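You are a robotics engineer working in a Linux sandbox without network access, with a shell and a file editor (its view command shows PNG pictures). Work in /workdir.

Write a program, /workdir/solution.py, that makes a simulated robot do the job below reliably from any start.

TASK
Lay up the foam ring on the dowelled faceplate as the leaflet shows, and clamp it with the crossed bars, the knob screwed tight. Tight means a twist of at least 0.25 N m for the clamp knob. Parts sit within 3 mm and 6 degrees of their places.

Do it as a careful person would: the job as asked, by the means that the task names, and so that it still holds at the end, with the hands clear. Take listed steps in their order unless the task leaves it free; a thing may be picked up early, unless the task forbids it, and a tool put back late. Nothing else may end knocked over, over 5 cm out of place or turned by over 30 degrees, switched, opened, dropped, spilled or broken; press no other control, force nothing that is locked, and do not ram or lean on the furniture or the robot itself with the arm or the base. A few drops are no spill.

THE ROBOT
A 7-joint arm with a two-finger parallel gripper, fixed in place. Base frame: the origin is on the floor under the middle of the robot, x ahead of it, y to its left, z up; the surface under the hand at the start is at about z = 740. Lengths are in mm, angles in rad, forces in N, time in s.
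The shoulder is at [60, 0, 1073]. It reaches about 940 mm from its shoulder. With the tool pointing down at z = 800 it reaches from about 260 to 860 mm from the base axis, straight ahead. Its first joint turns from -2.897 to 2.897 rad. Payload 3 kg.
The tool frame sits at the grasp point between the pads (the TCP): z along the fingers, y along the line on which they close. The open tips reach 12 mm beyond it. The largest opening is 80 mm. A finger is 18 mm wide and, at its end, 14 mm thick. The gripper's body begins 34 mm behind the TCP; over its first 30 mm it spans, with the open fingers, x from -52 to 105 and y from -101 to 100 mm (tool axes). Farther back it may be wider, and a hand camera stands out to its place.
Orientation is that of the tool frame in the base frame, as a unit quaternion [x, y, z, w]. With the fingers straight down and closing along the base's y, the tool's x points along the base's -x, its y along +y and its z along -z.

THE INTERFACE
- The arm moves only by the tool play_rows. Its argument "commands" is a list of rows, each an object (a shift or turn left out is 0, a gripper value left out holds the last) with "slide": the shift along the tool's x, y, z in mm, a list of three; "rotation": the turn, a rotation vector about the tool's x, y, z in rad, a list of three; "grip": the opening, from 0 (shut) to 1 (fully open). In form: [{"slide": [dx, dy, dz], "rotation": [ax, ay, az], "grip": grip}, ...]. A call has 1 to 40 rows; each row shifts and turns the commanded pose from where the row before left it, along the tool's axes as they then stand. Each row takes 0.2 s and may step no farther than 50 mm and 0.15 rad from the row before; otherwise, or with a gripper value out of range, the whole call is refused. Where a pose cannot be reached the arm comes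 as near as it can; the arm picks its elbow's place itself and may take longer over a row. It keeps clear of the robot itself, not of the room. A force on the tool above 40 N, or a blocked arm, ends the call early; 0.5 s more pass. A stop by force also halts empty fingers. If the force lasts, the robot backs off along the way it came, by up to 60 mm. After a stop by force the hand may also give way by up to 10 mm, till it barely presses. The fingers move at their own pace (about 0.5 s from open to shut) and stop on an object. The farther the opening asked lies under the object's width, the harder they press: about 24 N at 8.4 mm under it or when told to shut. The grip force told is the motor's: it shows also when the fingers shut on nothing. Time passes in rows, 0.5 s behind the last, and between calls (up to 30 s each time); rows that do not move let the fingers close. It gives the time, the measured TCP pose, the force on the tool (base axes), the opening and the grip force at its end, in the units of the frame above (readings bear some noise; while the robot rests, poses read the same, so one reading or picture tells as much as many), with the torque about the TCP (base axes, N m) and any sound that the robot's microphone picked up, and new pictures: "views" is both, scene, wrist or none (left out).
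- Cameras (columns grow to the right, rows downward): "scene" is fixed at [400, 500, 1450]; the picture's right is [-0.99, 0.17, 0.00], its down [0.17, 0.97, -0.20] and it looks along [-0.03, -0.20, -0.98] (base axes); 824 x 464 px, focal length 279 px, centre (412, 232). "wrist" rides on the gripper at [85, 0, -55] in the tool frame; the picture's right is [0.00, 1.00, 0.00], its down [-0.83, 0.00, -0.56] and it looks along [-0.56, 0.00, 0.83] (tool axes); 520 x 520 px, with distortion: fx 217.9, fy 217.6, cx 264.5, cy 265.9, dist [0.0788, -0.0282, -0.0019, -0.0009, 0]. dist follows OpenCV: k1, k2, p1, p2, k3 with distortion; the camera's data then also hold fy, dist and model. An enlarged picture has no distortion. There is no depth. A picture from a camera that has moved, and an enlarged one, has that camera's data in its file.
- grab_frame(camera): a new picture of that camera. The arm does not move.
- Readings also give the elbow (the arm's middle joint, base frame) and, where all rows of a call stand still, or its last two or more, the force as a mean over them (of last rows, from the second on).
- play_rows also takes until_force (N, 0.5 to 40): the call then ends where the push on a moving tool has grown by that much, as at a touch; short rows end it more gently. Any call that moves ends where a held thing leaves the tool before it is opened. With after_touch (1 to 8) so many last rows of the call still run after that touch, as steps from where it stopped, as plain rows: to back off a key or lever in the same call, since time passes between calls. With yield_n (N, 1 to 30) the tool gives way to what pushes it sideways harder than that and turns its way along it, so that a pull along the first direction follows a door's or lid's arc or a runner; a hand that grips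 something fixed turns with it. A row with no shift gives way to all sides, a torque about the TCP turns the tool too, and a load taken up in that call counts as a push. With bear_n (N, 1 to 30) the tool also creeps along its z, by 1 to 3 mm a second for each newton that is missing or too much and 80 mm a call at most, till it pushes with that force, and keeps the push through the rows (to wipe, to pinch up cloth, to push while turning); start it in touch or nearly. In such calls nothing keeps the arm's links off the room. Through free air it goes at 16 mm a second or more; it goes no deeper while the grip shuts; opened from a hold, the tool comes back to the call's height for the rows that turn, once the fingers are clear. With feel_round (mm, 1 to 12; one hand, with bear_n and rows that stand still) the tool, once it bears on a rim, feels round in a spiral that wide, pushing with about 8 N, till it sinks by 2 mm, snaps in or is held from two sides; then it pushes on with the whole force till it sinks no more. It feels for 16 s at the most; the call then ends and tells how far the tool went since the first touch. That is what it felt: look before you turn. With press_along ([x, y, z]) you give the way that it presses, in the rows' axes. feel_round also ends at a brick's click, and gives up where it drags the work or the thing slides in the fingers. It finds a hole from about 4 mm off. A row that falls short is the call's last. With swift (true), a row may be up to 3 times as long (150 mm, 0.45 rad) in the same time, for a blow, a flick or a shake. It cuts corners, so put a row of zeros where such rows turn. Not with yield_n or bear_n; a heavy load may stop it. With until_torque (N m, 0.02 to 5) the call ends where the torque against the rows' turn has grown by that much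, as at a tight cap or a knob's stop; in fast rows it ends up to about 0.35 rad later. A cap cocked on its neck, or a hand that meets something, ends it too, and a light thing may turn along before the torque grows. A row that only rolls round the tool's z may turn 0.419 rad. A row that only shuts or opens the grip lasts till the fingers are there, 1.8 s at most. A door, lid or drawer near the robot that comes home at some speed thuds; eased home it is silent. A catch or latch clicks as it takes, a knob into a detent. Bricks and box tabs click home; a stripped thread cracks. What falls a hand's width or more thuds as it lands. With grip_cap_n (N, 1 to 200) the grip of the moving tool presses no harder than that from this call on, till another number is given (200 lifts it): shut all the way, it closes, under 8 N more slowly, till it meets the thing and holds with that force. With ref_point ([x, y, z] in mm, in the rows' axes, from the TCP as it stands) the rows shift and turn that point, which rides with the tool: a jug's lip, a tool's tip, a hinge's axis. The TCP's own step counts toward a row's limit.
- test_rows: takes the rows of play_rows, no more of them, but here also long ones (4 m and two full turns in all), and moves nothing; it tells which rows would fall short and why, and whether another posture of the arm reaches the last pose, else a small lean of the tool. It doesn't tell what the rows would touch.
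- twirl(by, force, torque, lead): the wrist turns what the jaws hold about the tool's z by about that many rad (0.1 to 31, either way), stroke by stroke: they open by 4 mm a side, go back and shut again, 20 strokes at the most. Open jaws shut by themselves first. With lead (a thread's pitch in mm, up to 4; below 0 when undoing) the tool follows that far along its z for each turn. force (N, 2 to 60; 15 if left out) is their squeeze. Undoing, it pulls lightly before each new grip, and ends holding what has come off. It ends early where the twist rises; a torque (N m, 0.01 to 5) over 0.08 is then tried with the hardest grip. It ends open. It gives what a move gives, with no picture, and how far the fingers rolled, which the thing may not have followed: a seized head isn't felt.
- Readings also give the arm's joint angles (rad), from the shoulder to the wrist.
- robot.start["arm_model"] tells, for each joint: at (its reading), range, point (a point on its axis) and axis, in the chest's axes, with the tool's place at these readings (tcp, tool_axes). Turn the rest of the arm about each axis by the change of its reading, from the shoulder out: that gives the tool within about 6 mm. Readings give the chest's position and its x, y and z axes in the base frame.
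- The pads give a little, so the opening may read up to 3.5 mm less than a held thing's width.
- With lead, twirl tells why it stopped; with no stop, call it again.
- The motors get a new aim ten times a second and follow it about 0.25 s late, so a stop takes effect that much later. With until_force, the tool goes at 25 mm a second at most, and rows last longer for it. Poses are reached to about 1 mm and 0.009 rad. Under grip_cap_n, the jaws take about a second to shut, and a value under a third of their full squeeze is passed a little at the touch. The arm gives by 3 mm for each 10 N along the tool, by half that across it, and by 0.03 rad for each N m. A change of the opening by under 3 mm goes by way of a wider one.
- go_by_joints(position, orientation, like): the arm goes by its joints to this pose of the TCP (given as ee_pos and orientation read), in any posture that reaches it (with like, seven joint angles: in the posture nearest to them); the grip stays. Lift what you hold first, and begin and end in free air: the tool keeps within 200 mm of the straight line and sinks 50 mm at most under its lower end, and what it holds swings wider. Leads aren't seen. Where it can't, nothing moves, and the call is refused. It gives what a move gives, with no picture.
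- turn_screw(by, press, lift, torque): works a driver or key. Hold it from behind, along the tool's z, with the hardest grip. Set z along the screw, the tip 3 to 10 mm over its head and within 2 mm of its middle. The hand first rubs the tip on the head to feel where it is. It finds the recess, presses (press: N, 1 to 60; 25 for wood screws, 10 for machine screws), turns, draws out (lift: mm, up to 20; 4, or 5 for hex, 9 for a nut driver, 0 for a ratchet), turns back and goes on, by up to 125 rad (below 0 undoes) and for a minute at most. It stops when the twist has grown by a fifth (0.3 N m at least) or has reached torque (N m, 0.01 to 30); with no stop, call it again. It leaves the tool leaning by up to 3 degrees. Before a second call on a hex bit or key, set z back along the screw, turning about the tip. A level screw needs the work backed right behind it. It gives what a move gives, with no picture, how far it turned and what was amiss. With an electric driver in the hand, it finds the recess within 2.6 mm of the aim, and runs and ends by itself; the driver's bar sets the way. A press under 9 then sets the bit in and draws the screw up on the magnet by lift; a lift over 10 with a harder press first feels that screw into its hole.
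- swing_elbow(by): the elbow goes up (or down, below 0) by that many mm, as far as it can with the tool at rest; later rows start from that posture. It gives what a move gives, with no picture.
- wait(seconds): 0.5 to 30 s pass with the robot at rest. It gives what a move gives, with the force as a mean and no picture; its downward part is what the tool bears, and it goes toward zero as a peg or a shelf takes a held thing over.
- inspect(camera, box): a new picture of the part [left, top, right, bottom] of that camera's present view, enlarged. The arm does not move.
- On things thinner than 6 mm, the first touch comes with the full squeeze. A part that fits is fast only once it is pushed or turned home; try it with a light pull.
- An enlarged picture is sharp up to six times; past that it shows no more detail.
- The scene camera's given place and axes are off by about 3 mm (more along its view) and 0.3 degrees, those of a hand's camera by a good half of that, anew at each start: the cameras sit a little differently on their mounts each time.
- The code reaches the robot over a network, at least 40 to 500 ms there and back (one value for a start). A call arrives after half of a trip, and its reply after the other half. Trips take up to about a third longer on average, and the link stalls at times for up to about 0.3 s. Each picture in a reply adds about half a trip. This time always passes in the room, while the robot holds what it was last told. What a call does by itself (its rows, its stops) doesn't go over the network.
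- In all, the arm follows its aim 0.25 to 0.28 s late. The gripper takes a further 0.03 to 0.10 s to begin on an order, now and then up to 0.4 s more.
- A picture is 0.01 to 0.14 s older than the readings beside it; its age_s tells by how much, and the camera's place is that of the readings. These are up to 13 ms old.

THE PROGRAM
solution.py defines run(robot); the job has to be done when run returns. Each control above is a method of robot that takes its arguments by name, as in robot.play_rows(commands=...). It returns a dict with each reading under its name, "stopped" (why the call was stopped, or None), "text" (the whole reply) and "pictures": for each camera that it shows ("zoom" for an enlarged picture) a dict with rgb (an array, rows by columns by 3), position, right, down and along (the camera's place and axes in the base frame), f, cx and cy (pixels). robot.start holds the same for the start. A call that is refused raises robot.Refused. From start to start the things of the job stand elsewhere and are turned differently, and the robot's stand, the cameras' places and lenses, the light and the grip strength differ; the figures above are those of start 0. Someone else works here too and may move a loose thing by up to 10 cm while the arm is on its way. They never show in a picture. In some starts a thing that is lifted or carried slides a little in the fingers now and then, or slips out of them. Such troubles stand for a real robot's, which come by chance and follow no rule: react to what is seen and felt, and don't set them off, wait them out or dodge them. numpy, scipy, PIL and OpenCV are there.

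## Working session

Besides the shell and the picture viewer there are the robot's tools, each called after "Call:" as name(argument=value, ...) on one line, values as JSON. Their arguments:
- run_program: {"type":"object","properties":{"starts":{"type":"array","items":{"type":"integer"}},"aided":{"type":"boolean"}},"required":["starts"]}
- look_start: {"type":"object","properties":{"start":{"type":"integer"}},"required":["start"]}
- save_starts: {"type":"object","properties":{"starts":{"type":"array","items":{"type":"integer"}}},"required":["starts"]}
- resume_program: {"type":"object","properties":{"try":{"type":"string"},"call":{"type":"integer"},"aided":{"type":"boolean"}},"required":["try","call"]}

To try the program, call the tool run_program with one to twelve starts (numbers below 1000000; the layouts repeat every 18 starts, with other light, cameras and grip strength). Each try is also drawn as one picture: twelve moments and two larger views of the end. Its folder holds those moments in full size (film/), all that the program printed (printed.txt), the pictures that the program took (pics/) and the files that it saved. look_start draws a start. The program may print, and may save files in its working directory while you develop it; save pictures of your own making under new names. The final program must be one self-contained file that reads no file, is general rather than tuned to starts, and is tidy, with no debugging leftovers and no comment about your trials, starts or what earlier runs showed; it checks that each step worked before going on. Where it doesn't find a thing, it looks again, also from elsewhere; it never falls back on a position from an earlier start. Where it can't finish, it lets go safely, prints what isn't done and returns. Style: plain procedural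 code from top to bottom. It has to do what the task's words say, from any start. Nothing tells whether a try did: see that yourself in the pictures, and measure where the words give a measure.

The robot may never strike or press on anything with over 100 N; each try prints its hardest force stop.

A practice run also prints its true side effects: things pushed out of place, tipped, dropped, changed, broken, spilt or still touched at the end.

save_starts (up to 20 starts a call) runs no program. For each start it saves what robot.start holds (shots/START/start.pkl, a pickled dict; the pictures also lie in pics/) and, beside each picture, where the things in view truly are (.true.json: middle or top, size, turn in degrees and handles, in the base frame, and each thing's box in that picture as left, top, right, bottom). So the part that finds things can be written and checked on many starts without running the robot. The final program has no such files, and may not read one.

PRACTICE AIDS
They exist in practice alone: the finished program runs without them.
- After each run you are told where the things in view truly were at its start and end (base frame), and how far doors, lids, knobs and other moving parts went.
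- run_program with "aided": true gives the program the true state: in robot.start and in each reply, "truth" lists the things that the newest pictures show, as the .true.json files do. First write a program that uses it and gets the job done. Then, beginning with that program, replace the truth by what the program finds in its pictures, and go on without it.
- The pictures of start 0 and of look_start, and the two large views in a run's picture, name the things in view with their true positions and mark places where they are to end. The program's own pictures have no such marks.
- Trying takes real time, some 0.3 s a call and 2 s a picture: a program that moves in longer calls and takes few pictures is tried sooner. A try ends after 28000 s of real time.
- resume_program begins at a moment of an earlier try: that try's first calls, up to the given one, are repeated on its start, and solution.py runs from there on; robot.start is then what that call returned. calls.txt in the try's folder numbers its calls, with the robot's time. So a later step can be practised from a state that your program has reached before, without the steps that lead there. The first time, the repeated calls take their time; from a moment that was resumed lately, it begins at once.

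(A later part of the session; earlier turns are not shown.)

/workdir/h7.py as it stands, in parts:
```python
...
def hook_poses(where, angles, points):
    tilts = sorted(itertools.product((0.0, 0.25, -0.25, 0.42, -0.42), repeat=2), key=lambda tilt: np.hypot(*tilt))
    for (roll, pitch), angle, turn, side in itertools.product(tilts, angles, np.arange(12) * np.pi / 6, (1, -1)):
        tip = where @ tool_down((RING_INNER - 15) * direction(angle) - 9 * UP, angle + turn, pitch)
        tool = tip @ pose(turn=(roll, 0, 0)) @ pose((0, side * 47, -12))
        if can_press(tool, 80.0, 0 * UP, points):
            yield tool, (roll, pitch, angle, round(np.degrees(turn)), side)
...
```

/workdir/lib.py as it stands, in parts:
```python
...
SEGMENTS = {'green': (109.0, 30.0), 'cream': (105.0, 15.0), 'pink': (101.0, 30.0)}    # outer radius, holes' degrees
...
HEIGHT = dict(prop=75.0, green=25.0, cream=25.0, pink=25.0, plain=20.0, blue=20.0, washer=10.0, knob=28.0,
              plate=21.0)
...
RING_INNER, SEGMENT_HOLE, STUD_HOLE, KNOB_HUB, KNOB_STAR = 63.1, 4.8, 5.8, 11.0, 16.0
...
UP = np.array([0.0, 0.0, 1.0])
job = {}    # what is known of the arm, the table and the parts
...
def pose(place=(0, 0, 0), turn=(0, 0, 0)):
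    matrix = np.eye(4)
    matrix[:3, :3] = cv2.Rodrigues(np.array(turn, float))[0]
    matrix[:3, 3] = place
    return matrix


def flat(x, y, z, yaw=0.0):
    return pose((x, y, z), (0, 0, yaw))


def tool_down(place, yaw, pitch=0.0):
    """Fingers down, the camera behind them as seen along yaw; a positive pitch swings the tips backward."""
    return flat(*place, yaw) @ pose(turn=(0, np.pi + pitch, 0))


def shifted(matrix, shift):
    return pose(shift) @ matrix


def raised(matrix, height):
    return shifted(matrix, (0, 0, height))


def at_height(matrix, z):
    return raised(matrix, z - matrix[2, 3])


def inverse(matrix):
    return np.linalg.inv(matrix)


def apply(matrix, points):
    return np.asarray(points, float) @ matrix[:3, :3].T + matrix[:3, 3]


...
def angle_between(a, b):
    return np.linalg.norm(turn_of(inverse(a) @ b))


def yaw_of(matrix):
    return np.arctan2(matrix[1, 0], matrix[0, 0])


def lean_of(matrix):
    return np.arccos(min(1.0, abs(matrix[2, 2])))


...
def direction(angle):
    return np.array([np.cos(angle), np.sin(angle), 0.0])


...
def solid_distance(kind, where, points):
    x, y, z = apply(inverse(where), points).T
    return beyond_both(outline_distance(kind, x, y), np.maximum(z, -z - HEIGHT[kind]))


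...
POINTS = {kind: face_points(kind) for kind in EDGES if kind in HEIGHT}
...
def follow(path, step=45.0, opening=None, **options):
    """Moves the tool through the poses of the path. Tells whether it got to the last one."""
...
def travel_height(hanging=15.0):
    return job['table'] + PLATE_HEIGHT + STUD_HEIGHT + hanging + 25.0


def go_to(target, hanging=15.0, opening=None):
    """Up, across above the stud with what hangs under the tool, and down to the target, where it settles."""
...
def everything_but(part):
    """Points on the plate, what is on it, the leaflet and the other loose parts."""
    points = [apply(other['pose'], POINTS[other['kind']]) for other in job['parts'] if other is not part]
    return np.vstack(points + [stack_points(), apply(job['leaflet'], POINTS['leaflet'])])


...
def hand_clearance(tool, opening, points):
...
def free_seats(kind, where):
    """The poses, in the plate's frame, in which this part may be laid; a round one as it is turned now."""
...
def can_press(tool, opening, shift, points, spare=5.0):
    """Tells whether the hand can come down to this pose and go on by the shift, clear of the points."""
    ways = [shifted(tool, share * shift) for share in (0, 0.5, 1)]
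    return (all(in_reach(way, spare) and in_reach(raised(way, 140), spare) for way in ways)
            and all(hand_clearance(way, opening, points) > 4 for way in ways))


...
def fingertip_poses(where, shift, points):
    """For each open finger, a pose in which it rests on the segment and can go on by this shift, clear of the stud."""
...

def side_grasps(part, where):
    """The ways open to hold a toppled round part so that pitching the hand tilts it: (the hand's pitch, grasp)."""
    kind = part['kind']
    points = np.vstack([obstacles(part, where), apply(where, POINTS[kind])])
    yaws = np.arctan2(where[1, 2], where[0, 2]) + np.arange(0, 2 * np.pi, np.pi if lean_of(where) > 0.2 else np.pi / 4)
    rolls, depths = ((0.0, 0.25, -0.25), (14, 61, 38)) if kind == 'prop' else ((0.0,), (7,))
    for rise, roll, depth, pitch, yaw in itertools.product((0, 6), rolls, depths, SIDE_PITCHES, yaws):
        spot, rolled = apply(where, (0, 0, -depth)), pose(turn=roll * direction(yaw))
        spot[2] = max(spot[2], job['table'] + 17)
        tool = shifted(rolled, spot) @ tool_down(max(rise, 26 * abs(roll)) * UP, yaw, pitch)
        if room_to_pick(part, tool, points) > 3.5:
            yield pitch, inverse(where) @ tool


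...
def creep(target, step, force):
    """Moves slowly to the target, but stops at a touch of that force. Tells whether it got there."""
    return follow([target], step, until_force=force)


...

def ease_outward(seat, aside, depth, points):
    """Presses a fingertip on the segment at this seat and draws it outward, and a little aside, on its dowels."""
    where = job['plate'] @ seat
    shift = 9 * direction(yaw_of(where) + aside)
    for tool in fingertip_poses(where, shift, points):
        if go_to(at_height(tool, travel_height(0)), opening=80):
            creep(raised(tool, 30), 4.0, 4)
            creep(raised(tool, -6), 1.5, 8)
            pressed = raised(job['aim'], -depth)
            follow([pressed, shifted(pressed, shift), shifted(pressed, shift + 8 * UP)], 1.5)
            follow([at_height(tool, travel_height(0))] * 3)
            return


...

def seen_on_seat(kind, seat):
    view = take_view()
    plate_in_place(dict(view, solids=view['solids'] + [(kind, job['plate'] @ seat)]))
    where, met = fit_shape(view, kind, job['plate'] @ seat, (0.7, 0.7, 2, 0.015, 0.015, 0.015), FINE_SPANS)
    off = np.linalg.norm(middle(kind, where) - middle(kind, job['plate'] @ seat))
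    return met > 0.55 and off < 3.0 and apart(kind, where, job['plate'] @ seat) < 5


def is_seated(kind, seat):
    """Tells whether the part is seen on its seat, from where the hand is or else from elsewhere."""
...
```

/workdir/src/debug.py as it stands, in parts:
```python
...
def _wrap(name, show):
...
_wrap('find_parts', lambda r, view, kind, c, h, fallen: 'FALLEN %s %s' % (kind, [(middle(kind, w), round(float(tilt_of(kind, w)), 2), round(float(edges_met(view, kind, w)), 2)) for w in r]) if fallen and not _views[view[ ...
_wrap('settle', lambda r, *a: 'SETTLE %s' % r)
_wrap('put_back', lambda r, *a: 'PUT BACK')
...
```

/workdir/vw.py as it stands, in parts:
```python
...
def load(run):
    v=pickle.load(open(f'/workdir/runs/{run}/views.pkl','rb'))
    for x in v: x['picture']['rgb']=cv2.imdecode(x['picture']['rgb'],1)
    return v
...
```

```bash
cd /workdir; python3 - <<'EOF'
p='src/e_plan.py'; s=open(p).read()
s=s.replace('''def side_grasps(part, where):''','''def hook_poses(kind, where, shift, points):
    """Poses in which one open finger hangs inside the ring, clear of the stud, and can pull the segment this way."""
    points, own = points[points[:, 2] > where[2, 3] - 45], apply(where, POINTS[kind])
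    tilts = sorted(itertools.product((0.0, 0.25, -0.25), repeat=2), key=np.linalg.norm)
    for (roll, pitch), angle in itertools.product(tilts, (0.0, 0.25, -0.25)):
        spot = (RING_INNER - 15) * direction(angle) - 9 * UP
        tools = [where @ tool_down(spot, angle + turn, pitch) @ pose(turn=(roll, 0, 0)) @ pose((0, side, -12))
                 for turn in np.arange(12) * np.pi / 6 for side in (47, -47)]
        for tool in sorted(tools, key=wrist_strain):
            if can_press(tool, 80.0, shift, points) and hand_clearance(tool, 80.0, own) > 3:
                yield tool


def side_grasps(part, where):''')
open(p,'w').write(s)
p='src/f_act.py'; s=open(p).read()
old=s[s.index('def ease_outward'):s.index('def seen_on_seat')]
new='''def go_above(tools):
    """Brings the open hand above the first of these poses that it reaches, and gives that pose or None."""
    tools = itertools.islice(tools, 3)
    return next((tool for tool in tools if go_to(at_height(tool, travel_height(0)), opening=80)), None)


def pull_outward(kind, where, aside, points):
    """Hooks a finger behind the segment and pulls it outward, and that far aside. Tells whether there was a way."""
    shift = 10 * direction(yaw_of(where) + aside)
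    tool = go_above(hook_poses(kind, where, shift, points))
    if tool is not None:
        if creep(raised(tool, 20), 4.0, 4) and creep(tool, 2.0, 4):
            creep(shifted(tool, shift), 0.6, 3)
            follow([tool] * 2, 3.0)
        follow([at_height(tool, travel_height(0))] * 3)
    return tool is not None


def drag_outward(where, aside, points):
    """Presses a fingertip on the segment and draws it outward, and that far aside."""
    shift = 9 * direction(yaw_of(where) + aside)
    tool = go_above(fingertip_poses(where, shift, points))
    if tool is not None:
        creep(raised(tool, 30), 4.0, 4)
        creep(raised(tool, -6), 1.5, 8)
        pressed = raised(job['aim'], -4.5)
        follow([pressed, shifted(pressed, shift), shifted(pressed, shift + 8 * UP)], 1.5)
        follow([at_height(tool, travel_height(0))] * 3)


def settle(kind, seat):
    """Frees a segment that hangs on a neighbour's edge, using the play on the dowels. Tells whether it then sits."""
    neighbours = [(job['plate'] @ other, np.sign(yaw_of(inverse(seat) @ other)))
                  for name, other in job['placed'] if name == kind and angle_between(seat, other) < 2]
    hung = raised(job['plate'] @ seat, HEIGHT[kind] - 3)
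    for aside, hooked in ((0.35, True), (0.35, False), (0.0, True), (0.0, False), (0.7, True), (0.7, False)):
        for where, side in neighbours:
            others = np.vstack([everything_but(None), apply(hung, POINTS[kind])])
            others = others[solid_distance(kind, where, others) > 0.5]
            if not (hooked and pull_outward(kind, where, aside * side, others)):
                drag_outward(where, aside * side, others)
        away = -aside * sum(side for _, side in neighbours)
        if not (hooked and pull_outward(kind, hung, away, everything_but(None))):
            drag_outward(job['plate'] @ seat, away, everything_but(None))
        if is_seated(kind, seat):
            return True
    return False


'''
s=s.replace(old,new)
open(p,'w').write(s)
p='src/a_kit.py'; s=open(p).read()
import re
s=re.sub(r"# How far aside, and pressing.*\nEASINGS.*\n","",s)
open(p,'w').write(s)
p='src/debug.py'; s=open(p).read()
s=s.replace("_wrap('settle',","_wrap('pull_outward', lambda r, kind, where, aside, p: 'PULL %s z %.0f aside %.2f' % (r, where[2, 3], aside))\n_wrap('drag_outward', lambda r, where, aside, p: 'DRAG aside %.2f' % aside)\n_wrap('settle',")
open(p,'w').write(s)
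EOF
sh mk.sh; python3 lint.py
cat > h8.py <<'EOF'
import pickle,sys,time,numpy as np,collections
from lib import *
L=pickle.load(open('layouts.pkl','rb'))
C=collections.Counter(); T=collections.defaultdict(float)
for i in map(int,sys.argv[1:]):
    plate,parts=L[i]
    job.update(table=740.,plate=plate,leaflet=plate@flat(285,0,-21),placed=[('prop',flat(0,0,75))],parts=[])
    for kind in SEGMENTS:
        seats=free_seats(kind,np.eye(4)); base=list(job['placed'])
        for seat in seats:
            job['placed']=base+[(kind,s) for s in seats if s is not seat]
            hung=raised(plate@seat,22)
            for aside in (0.35,):
                t0=time.time()
                r=next(hook_poses(kind,hung,10*direction(yaw_of(hung)+aside),everything_but(None)),None); C[kind,'hung',r is not None and round(lean_of(r),2)]+=1
                T[kind,'hung']=max(T[kind,'hung'],time.time()-t0)
                for s in seats:
                    if s is not seat and angle_between(s,seat)<2:
                        where=plate@s; side=np.sign(yaw_of(inverse(seat)@s))
                        others = np.vstack([everything_but(None), apply(hung, POINTS[kind])])
                        others = others[solid_distance(kind, where, others) > 0.5]
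                        t0=time.time()
                        r=next(hook_poses(kind,where,10*direction(yaw_of(where)+aside*side),others),None); C[kind,'nb',r is not None and round(lean_of(r),2)]+=1
                        T[kind,'nb']=max(T[kind,'nb'],time.time()-t0)
        job['placed']=base+[(kind,s) for s in seats]
for k in sorted(C.items()): print(k)
print(dict(T))
EOF
timeout 560 python3 h8.py 0 16 6 1
```

```text
unused []
1821 lines
(('cream', 'hung', np.float64(0.0)), 16)
(('cream', 'nb', False), 32)
(('green', 'hung', np.float64(0.25)), 16)
(('green', 'nb', False), 32)
(('pink', 'hung', np.float64(0.0)), 16)
(('pink', 'nb', np.float64(0.0)), 32)
{('green', 'hung'): 1.0763006210327148, ('green', 'nb'): 2.6329543590545654, ('cream', 'hung'): 0.03748202323913574, ('cream', 'nb'): 2.3131191730499268, ('pink', 'hung'): 0.01479339599609375, ('pink', 'nb'): 0.03255605697631836}
```

```bash
cd /workdir; ls; ls src; cat mk.sh; cat mkdrop.sh; cat mkres.sh; md5sum final_v1.py solution.py lib.py; wc -l src/*
```

```text
b1.py
b2.py
ba.py
cal14.npy
devlib.py
e1.py
ev.sh
final_v1.py
h1.py
h2.py
h3.py
h4.py
h5.py
h6.py
h7.py
h8.py
hook_126.py
hook_bars.py
hook_edge.py
hook_hang.py
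layouts.pkl
layouts.py
lib.py
lib_old.py
lint.py
m1.py
m2.py
m3.py
mk.sh
mkdrop.sh
mkfirst.sh
mkres.sh
mkset.py
off.py
pics
resume.py
resumev.py
runs
shots
show.py
simplan.py
snip1.py
snip2.py
snip3.py
solution.py
src
src_bak1
src_bak2
src_bak3
src_bak4
src_bak5
src_bak6
src_bak7
src_bak8
src_bak9
start0
t1.py
t10.py
t11.py
t12.py
t2.py
t3.py
t4.py
t5.py
t6.py
t7.py
t8.py
t9.py
tile.py
truth.py
vw.py
a_kit.py
b_arm.py
c_vision.py
d_plate.py
debug.py
e_plan.py
f_act.py
run_survey.py
cd /workdir/src; cat a_kit.py b_arm.py c_vision.py d_plate.py e_plan.py > ../lib.py
[ -f f_act.py ] && cat f_act.py >> ../lib.py
cat ../lib.py debug.py > ../solution.py
sh /workdir/mk.sh; sed -i "s/^_DROP, _STOP = .*/_DROP, _STOP = $1, $2/" /workdir/solution.py; grep -n "^_DROP, " /workdir/solution.py
python3 /workdir/resume.py $1 $2; sed -i "s/^_DROP, _STOP = .*/_DROP, _STOP = $3, ${4:-99}/" /workdir/solution.py
5af6597ece72b1d193ffb0bd42464694  final_v1.py
fc08a6178373a7a474e45ae122e60d0e  solution.py
9bb314d2aa76c0515d2de0a97d4d6b65  lib.py
  373 src/a_kit.py
   89 src/b_arm.py
  409 src/c_vision.py
  147 src/d_plate.py
  150 src/debug.py
  300 src/e_plan.py
  502 src/f_act.py
   12 src/run_survey.py
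 1982 total
```

```bash
cd /workdir; cat src/f_act.py
```

```text
# ---------------------------------------------------------------- picking up

def creep(target, step, force):
    """Moves slowly to the target, but stops at a touch of that force. Tells whether it got there."""
    return follow([target], step, until_force=force)


def other_readings(part):
    """The poses that would have looked much like the part's own from where it was last seen."""
    kind, where, eye = part['kind'], part['pose'], part['seen_from']
    own = POINTS[kind].mean(0)
    place = apply(where, own)
    poses = [turned_over(eye, where)] if kind == 'knob' else rolled_over(kind, where)
    if not is_plain_upright(kind, where):
        poses += [shifted(where, along_ray(eye, place, place[2] + rise) - place) for rise in (-24, -16, -8, 8, 16, 24)]
        poses.append(flat(*along_ray(eye, place, job['table'] + HEIGHT[kind] + own[2]), yaw_of(where)) @ pose(-own))
    return poses


def look_closely(part):
    """Measures the part from where the hand is. If it is no longer there, looks round for it."""
    kind = part['kind']
    view = take_view(surroundings(kind, part['pose'], 25))
    view['solids'] = solids_near(middle(kind, part['pose']), part)
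    others = [fit_lying(view, kind, guess, (9,) + SPANS) for guess in other_readings(part)]
    fits = [(where, met - 0.03) for where, met in others if could_rest(kind, where)]
    where, met = max(fits + [fit_lying(view, kind, part['pose'])], key=lambda fit: fit[1])
    if met > 0.55 and looks_right(view, kind, colour_map(view, kind, job['grey']), where, 0.5):
        part.update(pose=where, seen_from=eye_of(view))
        return True
    distrust(part)
    return False


def distrust(part):
    """Takes the part's pose for a mistake and looks for the part again."""
    forget(part)
    job['mirages'].append(part['pose'])
    search_near(middle(part['kind'], part['pose']))


def search_near(place):
    update_parts(look_over(place, 330), place, 280)


def hover_over(part, tool, opening):
    """Goes to just above this pose and measures the part. Tells whether it lies where it was thought to."""
    before = part['pose']
    if not go_to(backed(tool, HOVER), opening=opening):
        part['failures'] += 1
        return False
    return look_closely(part) and apart(part['kind'], before, part['pose']) < 3


def slide(part, shift, tool):
    """Draws the part along the table under the light touch of the shut fingers."""
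    if not hover_over(part, tool, 0):
        return
    if creep(raised(tool, 5), 4.0, 4) and not creep(raised(tool, -5), 1.0, 3):
        pressed = raised(job['aim'], -1.0)
        follow([pressed, shifted(pressed, shift)], 3.5, until_force=14)
    follow([raised(tool_now(), HOVER)])
    part['pose'] = shifted(part['pose'], (tool_now()[:3, 3] - tool[:3, 3]) * (1, 1, 0))
    search_near(middle(part['kind'], part['pose']))


def slide_free(part):
    """Slides the part toward where it can be picked. Tells whether there was a way to try."""
    plan = plan_slide(part)
    if plan is not None:
        slide(part, *plan)
    return plan is not None


def descend(tool):
    return creep(backed(tool, 22), 4.0, 6) and creep(backed(tool, 3), 3.0, 6) and creep(tool, 1.5, 6)


def has_slipped():
    return 'left the tool' in (job['reading']['stopped'] or '')


def is_holding(kind):
    return abs(job['reading']['opening'] - grip_width(kind)) < 4.5 and not has_slipped()


def first_hold(part, tool):
    """How the part sits in the fingers while it still lies there. Notes by how much fit_held misjudges its distance."""
    kind, now = part['kind'], inverse(tool_now())
    held = shifted(now @ part['pose'], (0, -apply(now, tool[:3, 3])[1], 0))
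    view, job['misjudged'] = take_view(), np.zeros(3)
    where, met = fit_shape(view, kind, tool_now() @ held, (1.5, 1.5, 0, 0, 0, 0.03), (2, 1.2, 0.8, 0.6))
    if met > 0.7 and tilt_of(kind, where) < 0.01:
        held = now @ where
        seen = fit_held(view, kind, held)
        if seen is not None and apart(kind, seen, held) < 6:
            job['misjudged'] = middle(kind, seen) - middle(kind, held)
    return held


def pick(part, grasp):
    """Takes up the part. Gives its pose in the tool's frame, or None."""
    kind, opening = part['kind'], grip_width(part['kind']) + APPROACH_GAP
    if not hover_over(part, part['pose'] @ grasp, opening):
        return None
    tool = part['pose'] @ grasp
    if descend(tool):
        set_grip(0)
        if is_holding(kind):
            forget(part)
            job['carried'] = (part, inverse(grasp))
            return first_hold(part, tool)
        set_grip(opening)
    part['failures'] += 0.5
    follow([backed(tool_now(), HOVER)])
    search_near(middle(kind, part['pose']))
    return None


def let_go(kind):
    job['carried'] = None
    set_grip(grip_width(kind) + RELEASE_GAP)
    follow([raised(job['aim'], 20)], 10.0)
    follow([raised(job['aim'], 45)] * 3)


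def set_down(kind, tools):
    """Sets the held part on the table, in the first of these poses that the tool reaches. Gives where it let go."""
    for tool in tools:
        if go_to(raised(tool, HOVER), hanging=HEIGHT[kind]):
            if creep(raised(tool, 8), 4.0, 4):
                creep(raised(tool, -4), 1.0, 3)
            break
        if not is_holding(kind):
            break
    tool = tool_now()
    let_go(kind)
    return tool


def stand_up(part):
    """Stands a toppled round part up, or lays it where there is room for that. Tells whether there was a way to try."""
    kind, spots = part['kind'], free_spots(part)
    plan = plan_righting(part, part['pose'], spots) or plan_moving(part, spots)
    held = None if plan is None else pick(part, plan[0])
    if held is not None:
        part['pose'] = set_down(kind, [plan[1], part['pose'] @ plan[0]]) @ held
        job['parts'].append(part)
        search_near(middle(kind, part['pose']))
    return plan is not None


def tip_over(part):
    """Tips a segment or bar from its edge onto its bottom. Tells whether there was a way to try."""
    plan = plan_tipping(part, part['pose'])
    if plan is not None and hover_over(part, plan[0], TIPPING_OPENING):
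        if creep(plan[0], 4.0, 4):
            creep(shifted(*plan), 4.0, 10)
        follow([raised(tool_now(), HOVER)])
        forget(part)
        search_near(middle(part['kind'], part['pose']))
    return plan is not None


def turn_over(part):
    """Turns a bar end over end, letting it swivel between the pads. Tells whether there was a way to try."""
    plan = plan_turning_over(part, part['pose'])
    if plan is not None and pick(part, plan[0]) is not None:
        path = plan[1]
        if go_to(raised(path[0], 25), hanging=2 * BAR_HALF_LENGTH):
            creep(raised(path[0], -4), 2.0, 3)
            follow(path[1:], 5.0, until_force=25)
        place = tool_now()[:3, 3]
        let_go(part['kind'])
        search_near(place)
    return plan is not None


def put_right(part):
    """Works at bringing a toppled part upright. Tells whether there was a way to try."""
    kind, where = part['kind'], part['pose']
    if not is_toppled(kind, where):
        return False
    return (stand_up if kind in ROUNDS else turn_over if is_upside_down(kind, where) else tip_over)(part)


# ---------------------------------------------------------------- laying on

def entry_height(kind):
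    """How far above its seat the part is when its hole meets the pin's tip."""
    depth = HEIGHT[kind] / 2 if kind == 'blue' else HEIGHT[kind]
    return (DOWEL_HEIGHT if kind in SEGMENTS else STUD_HEIGHT) + depth - SEAT[kind]


def release_height(kind, tool):
    """How far above its seat the part must be let go, since the hand cannot pass the stud."""
    points = stack_points()
    for height in np.arange(0.5, entry_height(kind)):
        if hand_clearance(raised(tool, height), grip_width(kind) + RELEASE_GAP, points) > 2:
            return height
    return entry_height(kind)


def slid_poses(kind, held):
    """The poses that the part may have slid to between the pads."""
    for along, down, pitch in itertools.product(range(-16, 17, 4), (-4, 0, 4, 8, 12), (0, -0.1, 0.1, -0.22, 0.22)):
        if kind in SEGMENTS:
            yield pose((0, 0, down), (0, pitch, 0)) @ held @ flat(0, 0, 0, along / 85)
        else:
            yield pose((along, 0, down), (0, pitch, 0)) @ held


def fit_held(view, kind, held):
    """How the part sits in the fingers, or None if the picture doesn't show it there."""
    tool, view = shifted(tool_now(), tool_now()[:3, :3] @ job['misjudged']), dict(view, solids=[])
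    leeway, spans = (2, 2, 1, 0.02, 0.02, 0.03), FINE_SPANS + (0.6,)
    where, met = fit_shape(view, kind, tool @ held, leeway, spans)
    if met < 0.8 or apart(kind, where, tool @ held) > 4:
        rough = [fit_shape(view, kind, tool @ slid, (3, 3, 3, 0.05, 0.05, 0.05), (3, 1.5))
                 for slid in slid_poses(kind, held)]
        for guess, _ in sorted(rough, key=lambda fit: -fit[1])[:8]:
            other, other_met = fit_shape(view, kind, guess, leeway, spans[1:])
            if other_met > met + 0.02:
                where, met = other, other_met
    return inverse(tool) @ where if met > 0.6 else None


def plate_in_place(view):
    """Tells whether the picture shows the plate where it is held to be, and follows a slight shift."""
    where, met = fit_shape(view, 'plate', job['plate'], (3, 3, 0, 0, 0, 0.03), FINE_SPANS)
    if met > 0.55 and apart('plate', where, job['plate']) > 1.2:
        job['plate'] = where
    return met > 0.4


def tool_at_seat(seat, held):
    return job['plate'] @ seat @ inverse(held)


def line_up(kind, tool, held):
    """Brings the held part's middle just over its pins, by short steps that each correct the last."""
    point = middle(kind, held)
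    for height in (9, 5, 3, 2.2, 1.6, 2.2, 1.6, 2.2):
        if not creep(raised(tool, entry_height(kind) + height), 3.0, 5):
            return False
        if height < 4 and np.linalg.norm((apply(tool_now(), point) - apply(tool, point))[:2]) < 0.45:
            break
    return True


def lower_onto_pins(kind, tool, outward):
    """Lowers the held part over its pins, feeling round where it sticks. Tells whether it may now be let go."""
    entry, end = tool[2, 3] + entry_height(kind), tool[2, 3] + release_height(kind, tool)
    for nudge in NUDGES:
        way = shifted(tool, (*nudge, 0))
        if any(nudge):
            follow([raised(job['aim'], 2), at_height(way, job['aim'][2, 3] + 2)], 2.0)
        if tool_now()[2, 3] > entry - 4:
            creep(at_height(way, entry - 6), 1.5, 4)
        if tool_now()[2, 3] < entry - 4 and is_holding(kind):
            creep(at_height(shifted(way, outward), end), 2.0, 6)
        if tool_now()[2, 3] < end + 3 or not is_holding(kind):
            break
    return tool_now()[2, 3] < end + 3 and is_holding(kind)


def set_on_thread(tool):
    creep(raised(job['aim'], -14), 1.0, 3)
    return tool_now()[2, 3] < tool[2, 3] + entry_height('knob') - 2


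def turn_knob():
    """Turns the knob down its thread. Tells whether the twist rose to the torque asked for."""
    for _ in range(6):
        reply = job['robot'].twirl(by=25, force=15, torque=KNOB_TORQUE, lead=THREAD_PITCH)
        note(reply)
        if reply['stopped']:
            return 'torque' in reply['stopped']
    return False


def reach_knob(seat):
    """Brings the open fingers round the knob that stands on the stud. Tells whether that worked."""
    view = take_view(surroundings('knob', job['plate'] @ seat, 30))
    fits = [fit_shape(view, 'knob', raised(job['plate'] @ seat, z), (1, 1, 3, 0, 0, 0)) for z in range(0, 17, 4)]
    where, met = max(fits, key=lambda fit: fit[1])
    tool = tool_down(where[:3, 3] + GRASP_HEIGHT['knob'] * UP, polar(where[:3, 3])[1] + np.mean(YAW_RANGE))
    return met > 0.55 and go_to(raised(tool, HOVER), opening=grip_width('knob') + APPROACH_GAP) and descend(tool)


def screw_tight(seat):
    """Screws the knob down, taking a new grip if need be. Tells whether it is tight and stands on the washer."""
    job['carried'] = None
    for _ in range(3):
        if not is_holding('knob') and not reach_knob(seat):
            return False
        tight = turn_knob()
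        let_go('knob')
        if tight and is_seated('knob', seat):
            return True
    return False


def sits_well(kind, held):
    """Tells whether the part is held so that it can be laid on, and the knob so that it can be turned."""
    if kind == 'knob':
        return np.linalg.norm(apply(held, (0, 0, -14))[:2]) < 2.0 and lean_of(held) < 0.04
    return True


def bring_onto_pins(kind, held, seat):
    """Carries the held part to its seat. Gives how it is held, and whether it is on its pins, ready to be let go."""
    for _ in range(5):
        above = raised(tool_at_seat(seat, held), entry_height(kind) + (16 if kind in SEGMENTS else 26))
        if not go_to(above, hanging=HEIGHT[kind]) or not is_holding(kind):
            break
        view = take_view()
        measured = fit_held(view, kind, held)
        if measured is None:
            break
        moved, held = apart(kind, measured, held), measured
        view['solids'].append((kind, tool_now() @ held))
        if not plate_in_place(view) or not sits_well(kind, held):
            break
        if moved > 5:
            continue
        outward = (job['plate'] @ seat)[:3, 0] * (kind in SEGMENTS)
        tool = shifted(tool_at_seat(seat, held), 0.2 * outward)
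        if line_up(kind, tool, held):
            if set_on_thread(tool) if kind == 'knob' else lower_onto_pins(kind, tool, 0.8 * outward):
                return held, True
        if not is_holding(kind):
            break
        follow([at_height(job['aim'], above[2, 3])], 10.0)
    return held, False


def put_back(part, held):
    set_down(part['kind'], [part['pose'] @ inverse(held)])


def go_above(tools):
    """Brings the open hand above the first of these poses that it reaches, and gives that pose or None."""
    tools = itertools.islice(tools, 3)
    return next((tool for tool in tools if go_to(at_height(tool, travel_height(0)), opening=80)), None)


def pull_outward(kind, where, aside, points):
    """Hooks a finger behind the segment and pulls it outward, and that far aside. Tells whether there was a way."""
    shift = 10 * direction(yaw_of(where) + aside)
    tool = go_above(hook_poses(kind, where, shift, points))
    if tool is not None:
        if creep(raised(tool, 20), 4.0, 4) and creep(tool, 2.0, 4):
            creep(shifted(tool, shift), 0.6, 3)
            follow([tool] * 2, 3.0)
        follow([at_height(tool, travel_height(0))] * 3)
    return tool is not None


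def drag_outward(where, aside, points):
    """Presses a fingertip on the segment and draws it outward, and that far aside."""
    shift = 9 * direction(yaw_of(where) + aside)
    tool = go_above(fingertip_poses(where, shift, points))
    if tool is not None:
        creep(raised(tool, 30), 4.0, 4)
        creep(raised(tool, -6), 1.5, 8)
        pressed = raised(job['aim'], -4.5)
        follow([pressed, shifted(pressed, shift), shifted(pressed, shift + 8 * UP)], 1.5)
        follow([at_height(tool, travel_height(0))] * 3)


def settle(kind, seat):
    """Frees a segment that hangs on a neighbour's edge, using the play on the dowels. Tells whether it then sits."""
    neighbours = [(job['plate'] @ other, np.sign(yaw_of(inverse(seat) @ other)))
                  for name, other in job['placed'] if name == kind and angle_between(seat, other) < 2]
    hung = raised(job['plate'] @ seat, HEIGHT[kind] - 3)
    for aside, hooked in ((0.35, True), (0.35, False), (0.0, True), (0.0, False), (0.7, True), (0.7, False)):
        for where, side in neighbours:
            others = np.vstack([everything_but(None), apply(hung, POINTS[kind])])
            others = others[solid_distance(kind, where, others) > 0.5]
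            if not (hooked and pull_outward(kind, where, aside * side, others)):
                drag_outward(where, aside * side, others)
        away = -aside * sum(side for _, side in neighbours)
        if not (hooked and pull_outward(kind, hung, away, everything_but(None))):
            drag_outward(job['plate'] @ seat, away, everything_but(None))
        if is_seated(kind, seat):
            return True
    return False


def seen_on_seat(kind, seat):
    view = take_view()
    plate_in_place(dict(view, solids=view['solids'] + [(kind, job['plate'] @ seat)]))
    where, met = fit_shape(view, kind, job['plate'] @ seat, (0.7, 0.7, 2, 0.015, 0.015, 0.015), FINE_SPANS)
    off = np.linalg.norm(middle(kind, where) - middle(kind, job['plate'] @ seat))
    return met > 0.55 and off < 3.0 and apart(kind, where, job['plate'] @ seat) < 5


def is_seated(kind, seat):
    """Tells whether the part is seen on its seat, from where the hand is or else from elsewhere."""
    if seen_on_seat(kind, seat):
        return True
    for stand in CHECK_STANDS:
        go_to(plate_stand(job['plate'], *stand), opening=80)
        if seen_on_seat(kind, seat):
            return True
    return False


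def finish_seating(kind, seat):
    """Leaves the part that is on its pins in its final place. Tells whether that worked."""
    if kind == 'knob':
        return screw_tight(seat)
    return is_seated(kind, seat) or kind in SEGMENTS and settle(kind, seat)


def fetch(kind):
    """Takes up a part of this kind, after sliding one free if need be. Gives (part, its seat, how it is held)."""
    for _ in range(24):
        if kind in missing_kinds():
            survey(lambda: kind not in missing_kinds())
        parts = [part for part in job['parts'] if part['kind'] == kind]
        parts = [part for part in parts if is_over_plate(middle(kind, part['pose']), 0)] or parts
        plans = [plan for plan in ((*plan_pick(part), part) for part in parts) if plan[1] is not None]
        if plans:
            _, grasp, part = max(plans, key=lambda plan: plan[0])
            held = pick(part, grasp)
            if held is not None:
                return part, seat_for(kind, part['pose'], grasp), held
        elif not any(put_right(part) or slide_free(part) for part in parts):
            doubtful = [part for part in parts if not is_plain_upright(kind, part['pose'])]
            if not doubtful:
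                break
            distrust(doubtful[0])
    return None, None, None


def fell_on_pins(kind, seat):
    """Tells whether a part that is no longer in the fingers is seen on its pins."""
    go_to(plate_stand(job['plate'], *CHECK_STANDS[0]), opening=80)
    view = take_view(surroundings('plate', job['plate'], 20))
    heights = np.arange(0, entry_height(kind), 4.0)
    fits = [fit_shape(view, kind, raised(job['plate'] @ seat, z), (1, 1, 3, 0.05, 0.05, 0.02), FINE_SPANS)
            for z in heights]
    return max(met for _, met in fits) > 0.65


def do_step(kind):
    """Lays one part of this kind on the plate. Tells whether it sits there."""
    for _ in range(5):
        part, seat, held = fetch(kind)
        if part is None:
            return False
        held, on_pins = bring_onto_pins(kind, held, seat)
        place = tool_now()[:3, 3]
        if on_pins:
            if kind != 'knob':
                let_go(kind)
        elif is_holding(kind):
            put_back(part, held)
        else:
            let_go(kind)
            on_pins = fell_on_pins(kind, seat)
        if on_pins:
            if not finish_seating(kind, seat):
                return False
            job['placed'].append((kind, seat))
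            return True
        if not follow_plate():
            return False
        search_near(place)
        search_near(middle(kind, part['pose']))
    return False


def look_round():
    """Finds the plate, the leaflet and the parts. Tells whether the work can begin."""
    if not locate_plate():
        return False
    survey(lambda: job['leaflet'] is not None and not missing_kinds())
    if job['leaflet'] is None:
        return False
    points = apply(inverse(job['leaflet']), everything_but(None))
    low, high = points.min(0), points.max(0) * (0, 1, 0)
    job['stretch'] = cv2.convexHull(apply(job['leaflet'], corners(low, high))[:, :2].astype(np.float32))
    return True


def run(robot):
    job.update(robot=robot, table=TABLE_GUESS, mount=np.eye(4), leaflet=None, stretch=None, parts=[], placed=[],
               mirages=[], carried=None)
    note(robot.start)
    try:
        if look_round():
            while steps_left() and do_step(steps_left()[0]):
                pass
    except robot.Refused as refusal:
        print('A call was refused:', refusal)
        if job['carried']:
            put_back(*job['carried'])
    follow([at_height(job['aim'], max(job['aim'][2, 3], travel_height(60)))])
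    print('Not done: ' + ', '.join(steps_left()) if steps_left() else 'The ring is laid up and clamped tight.')
```

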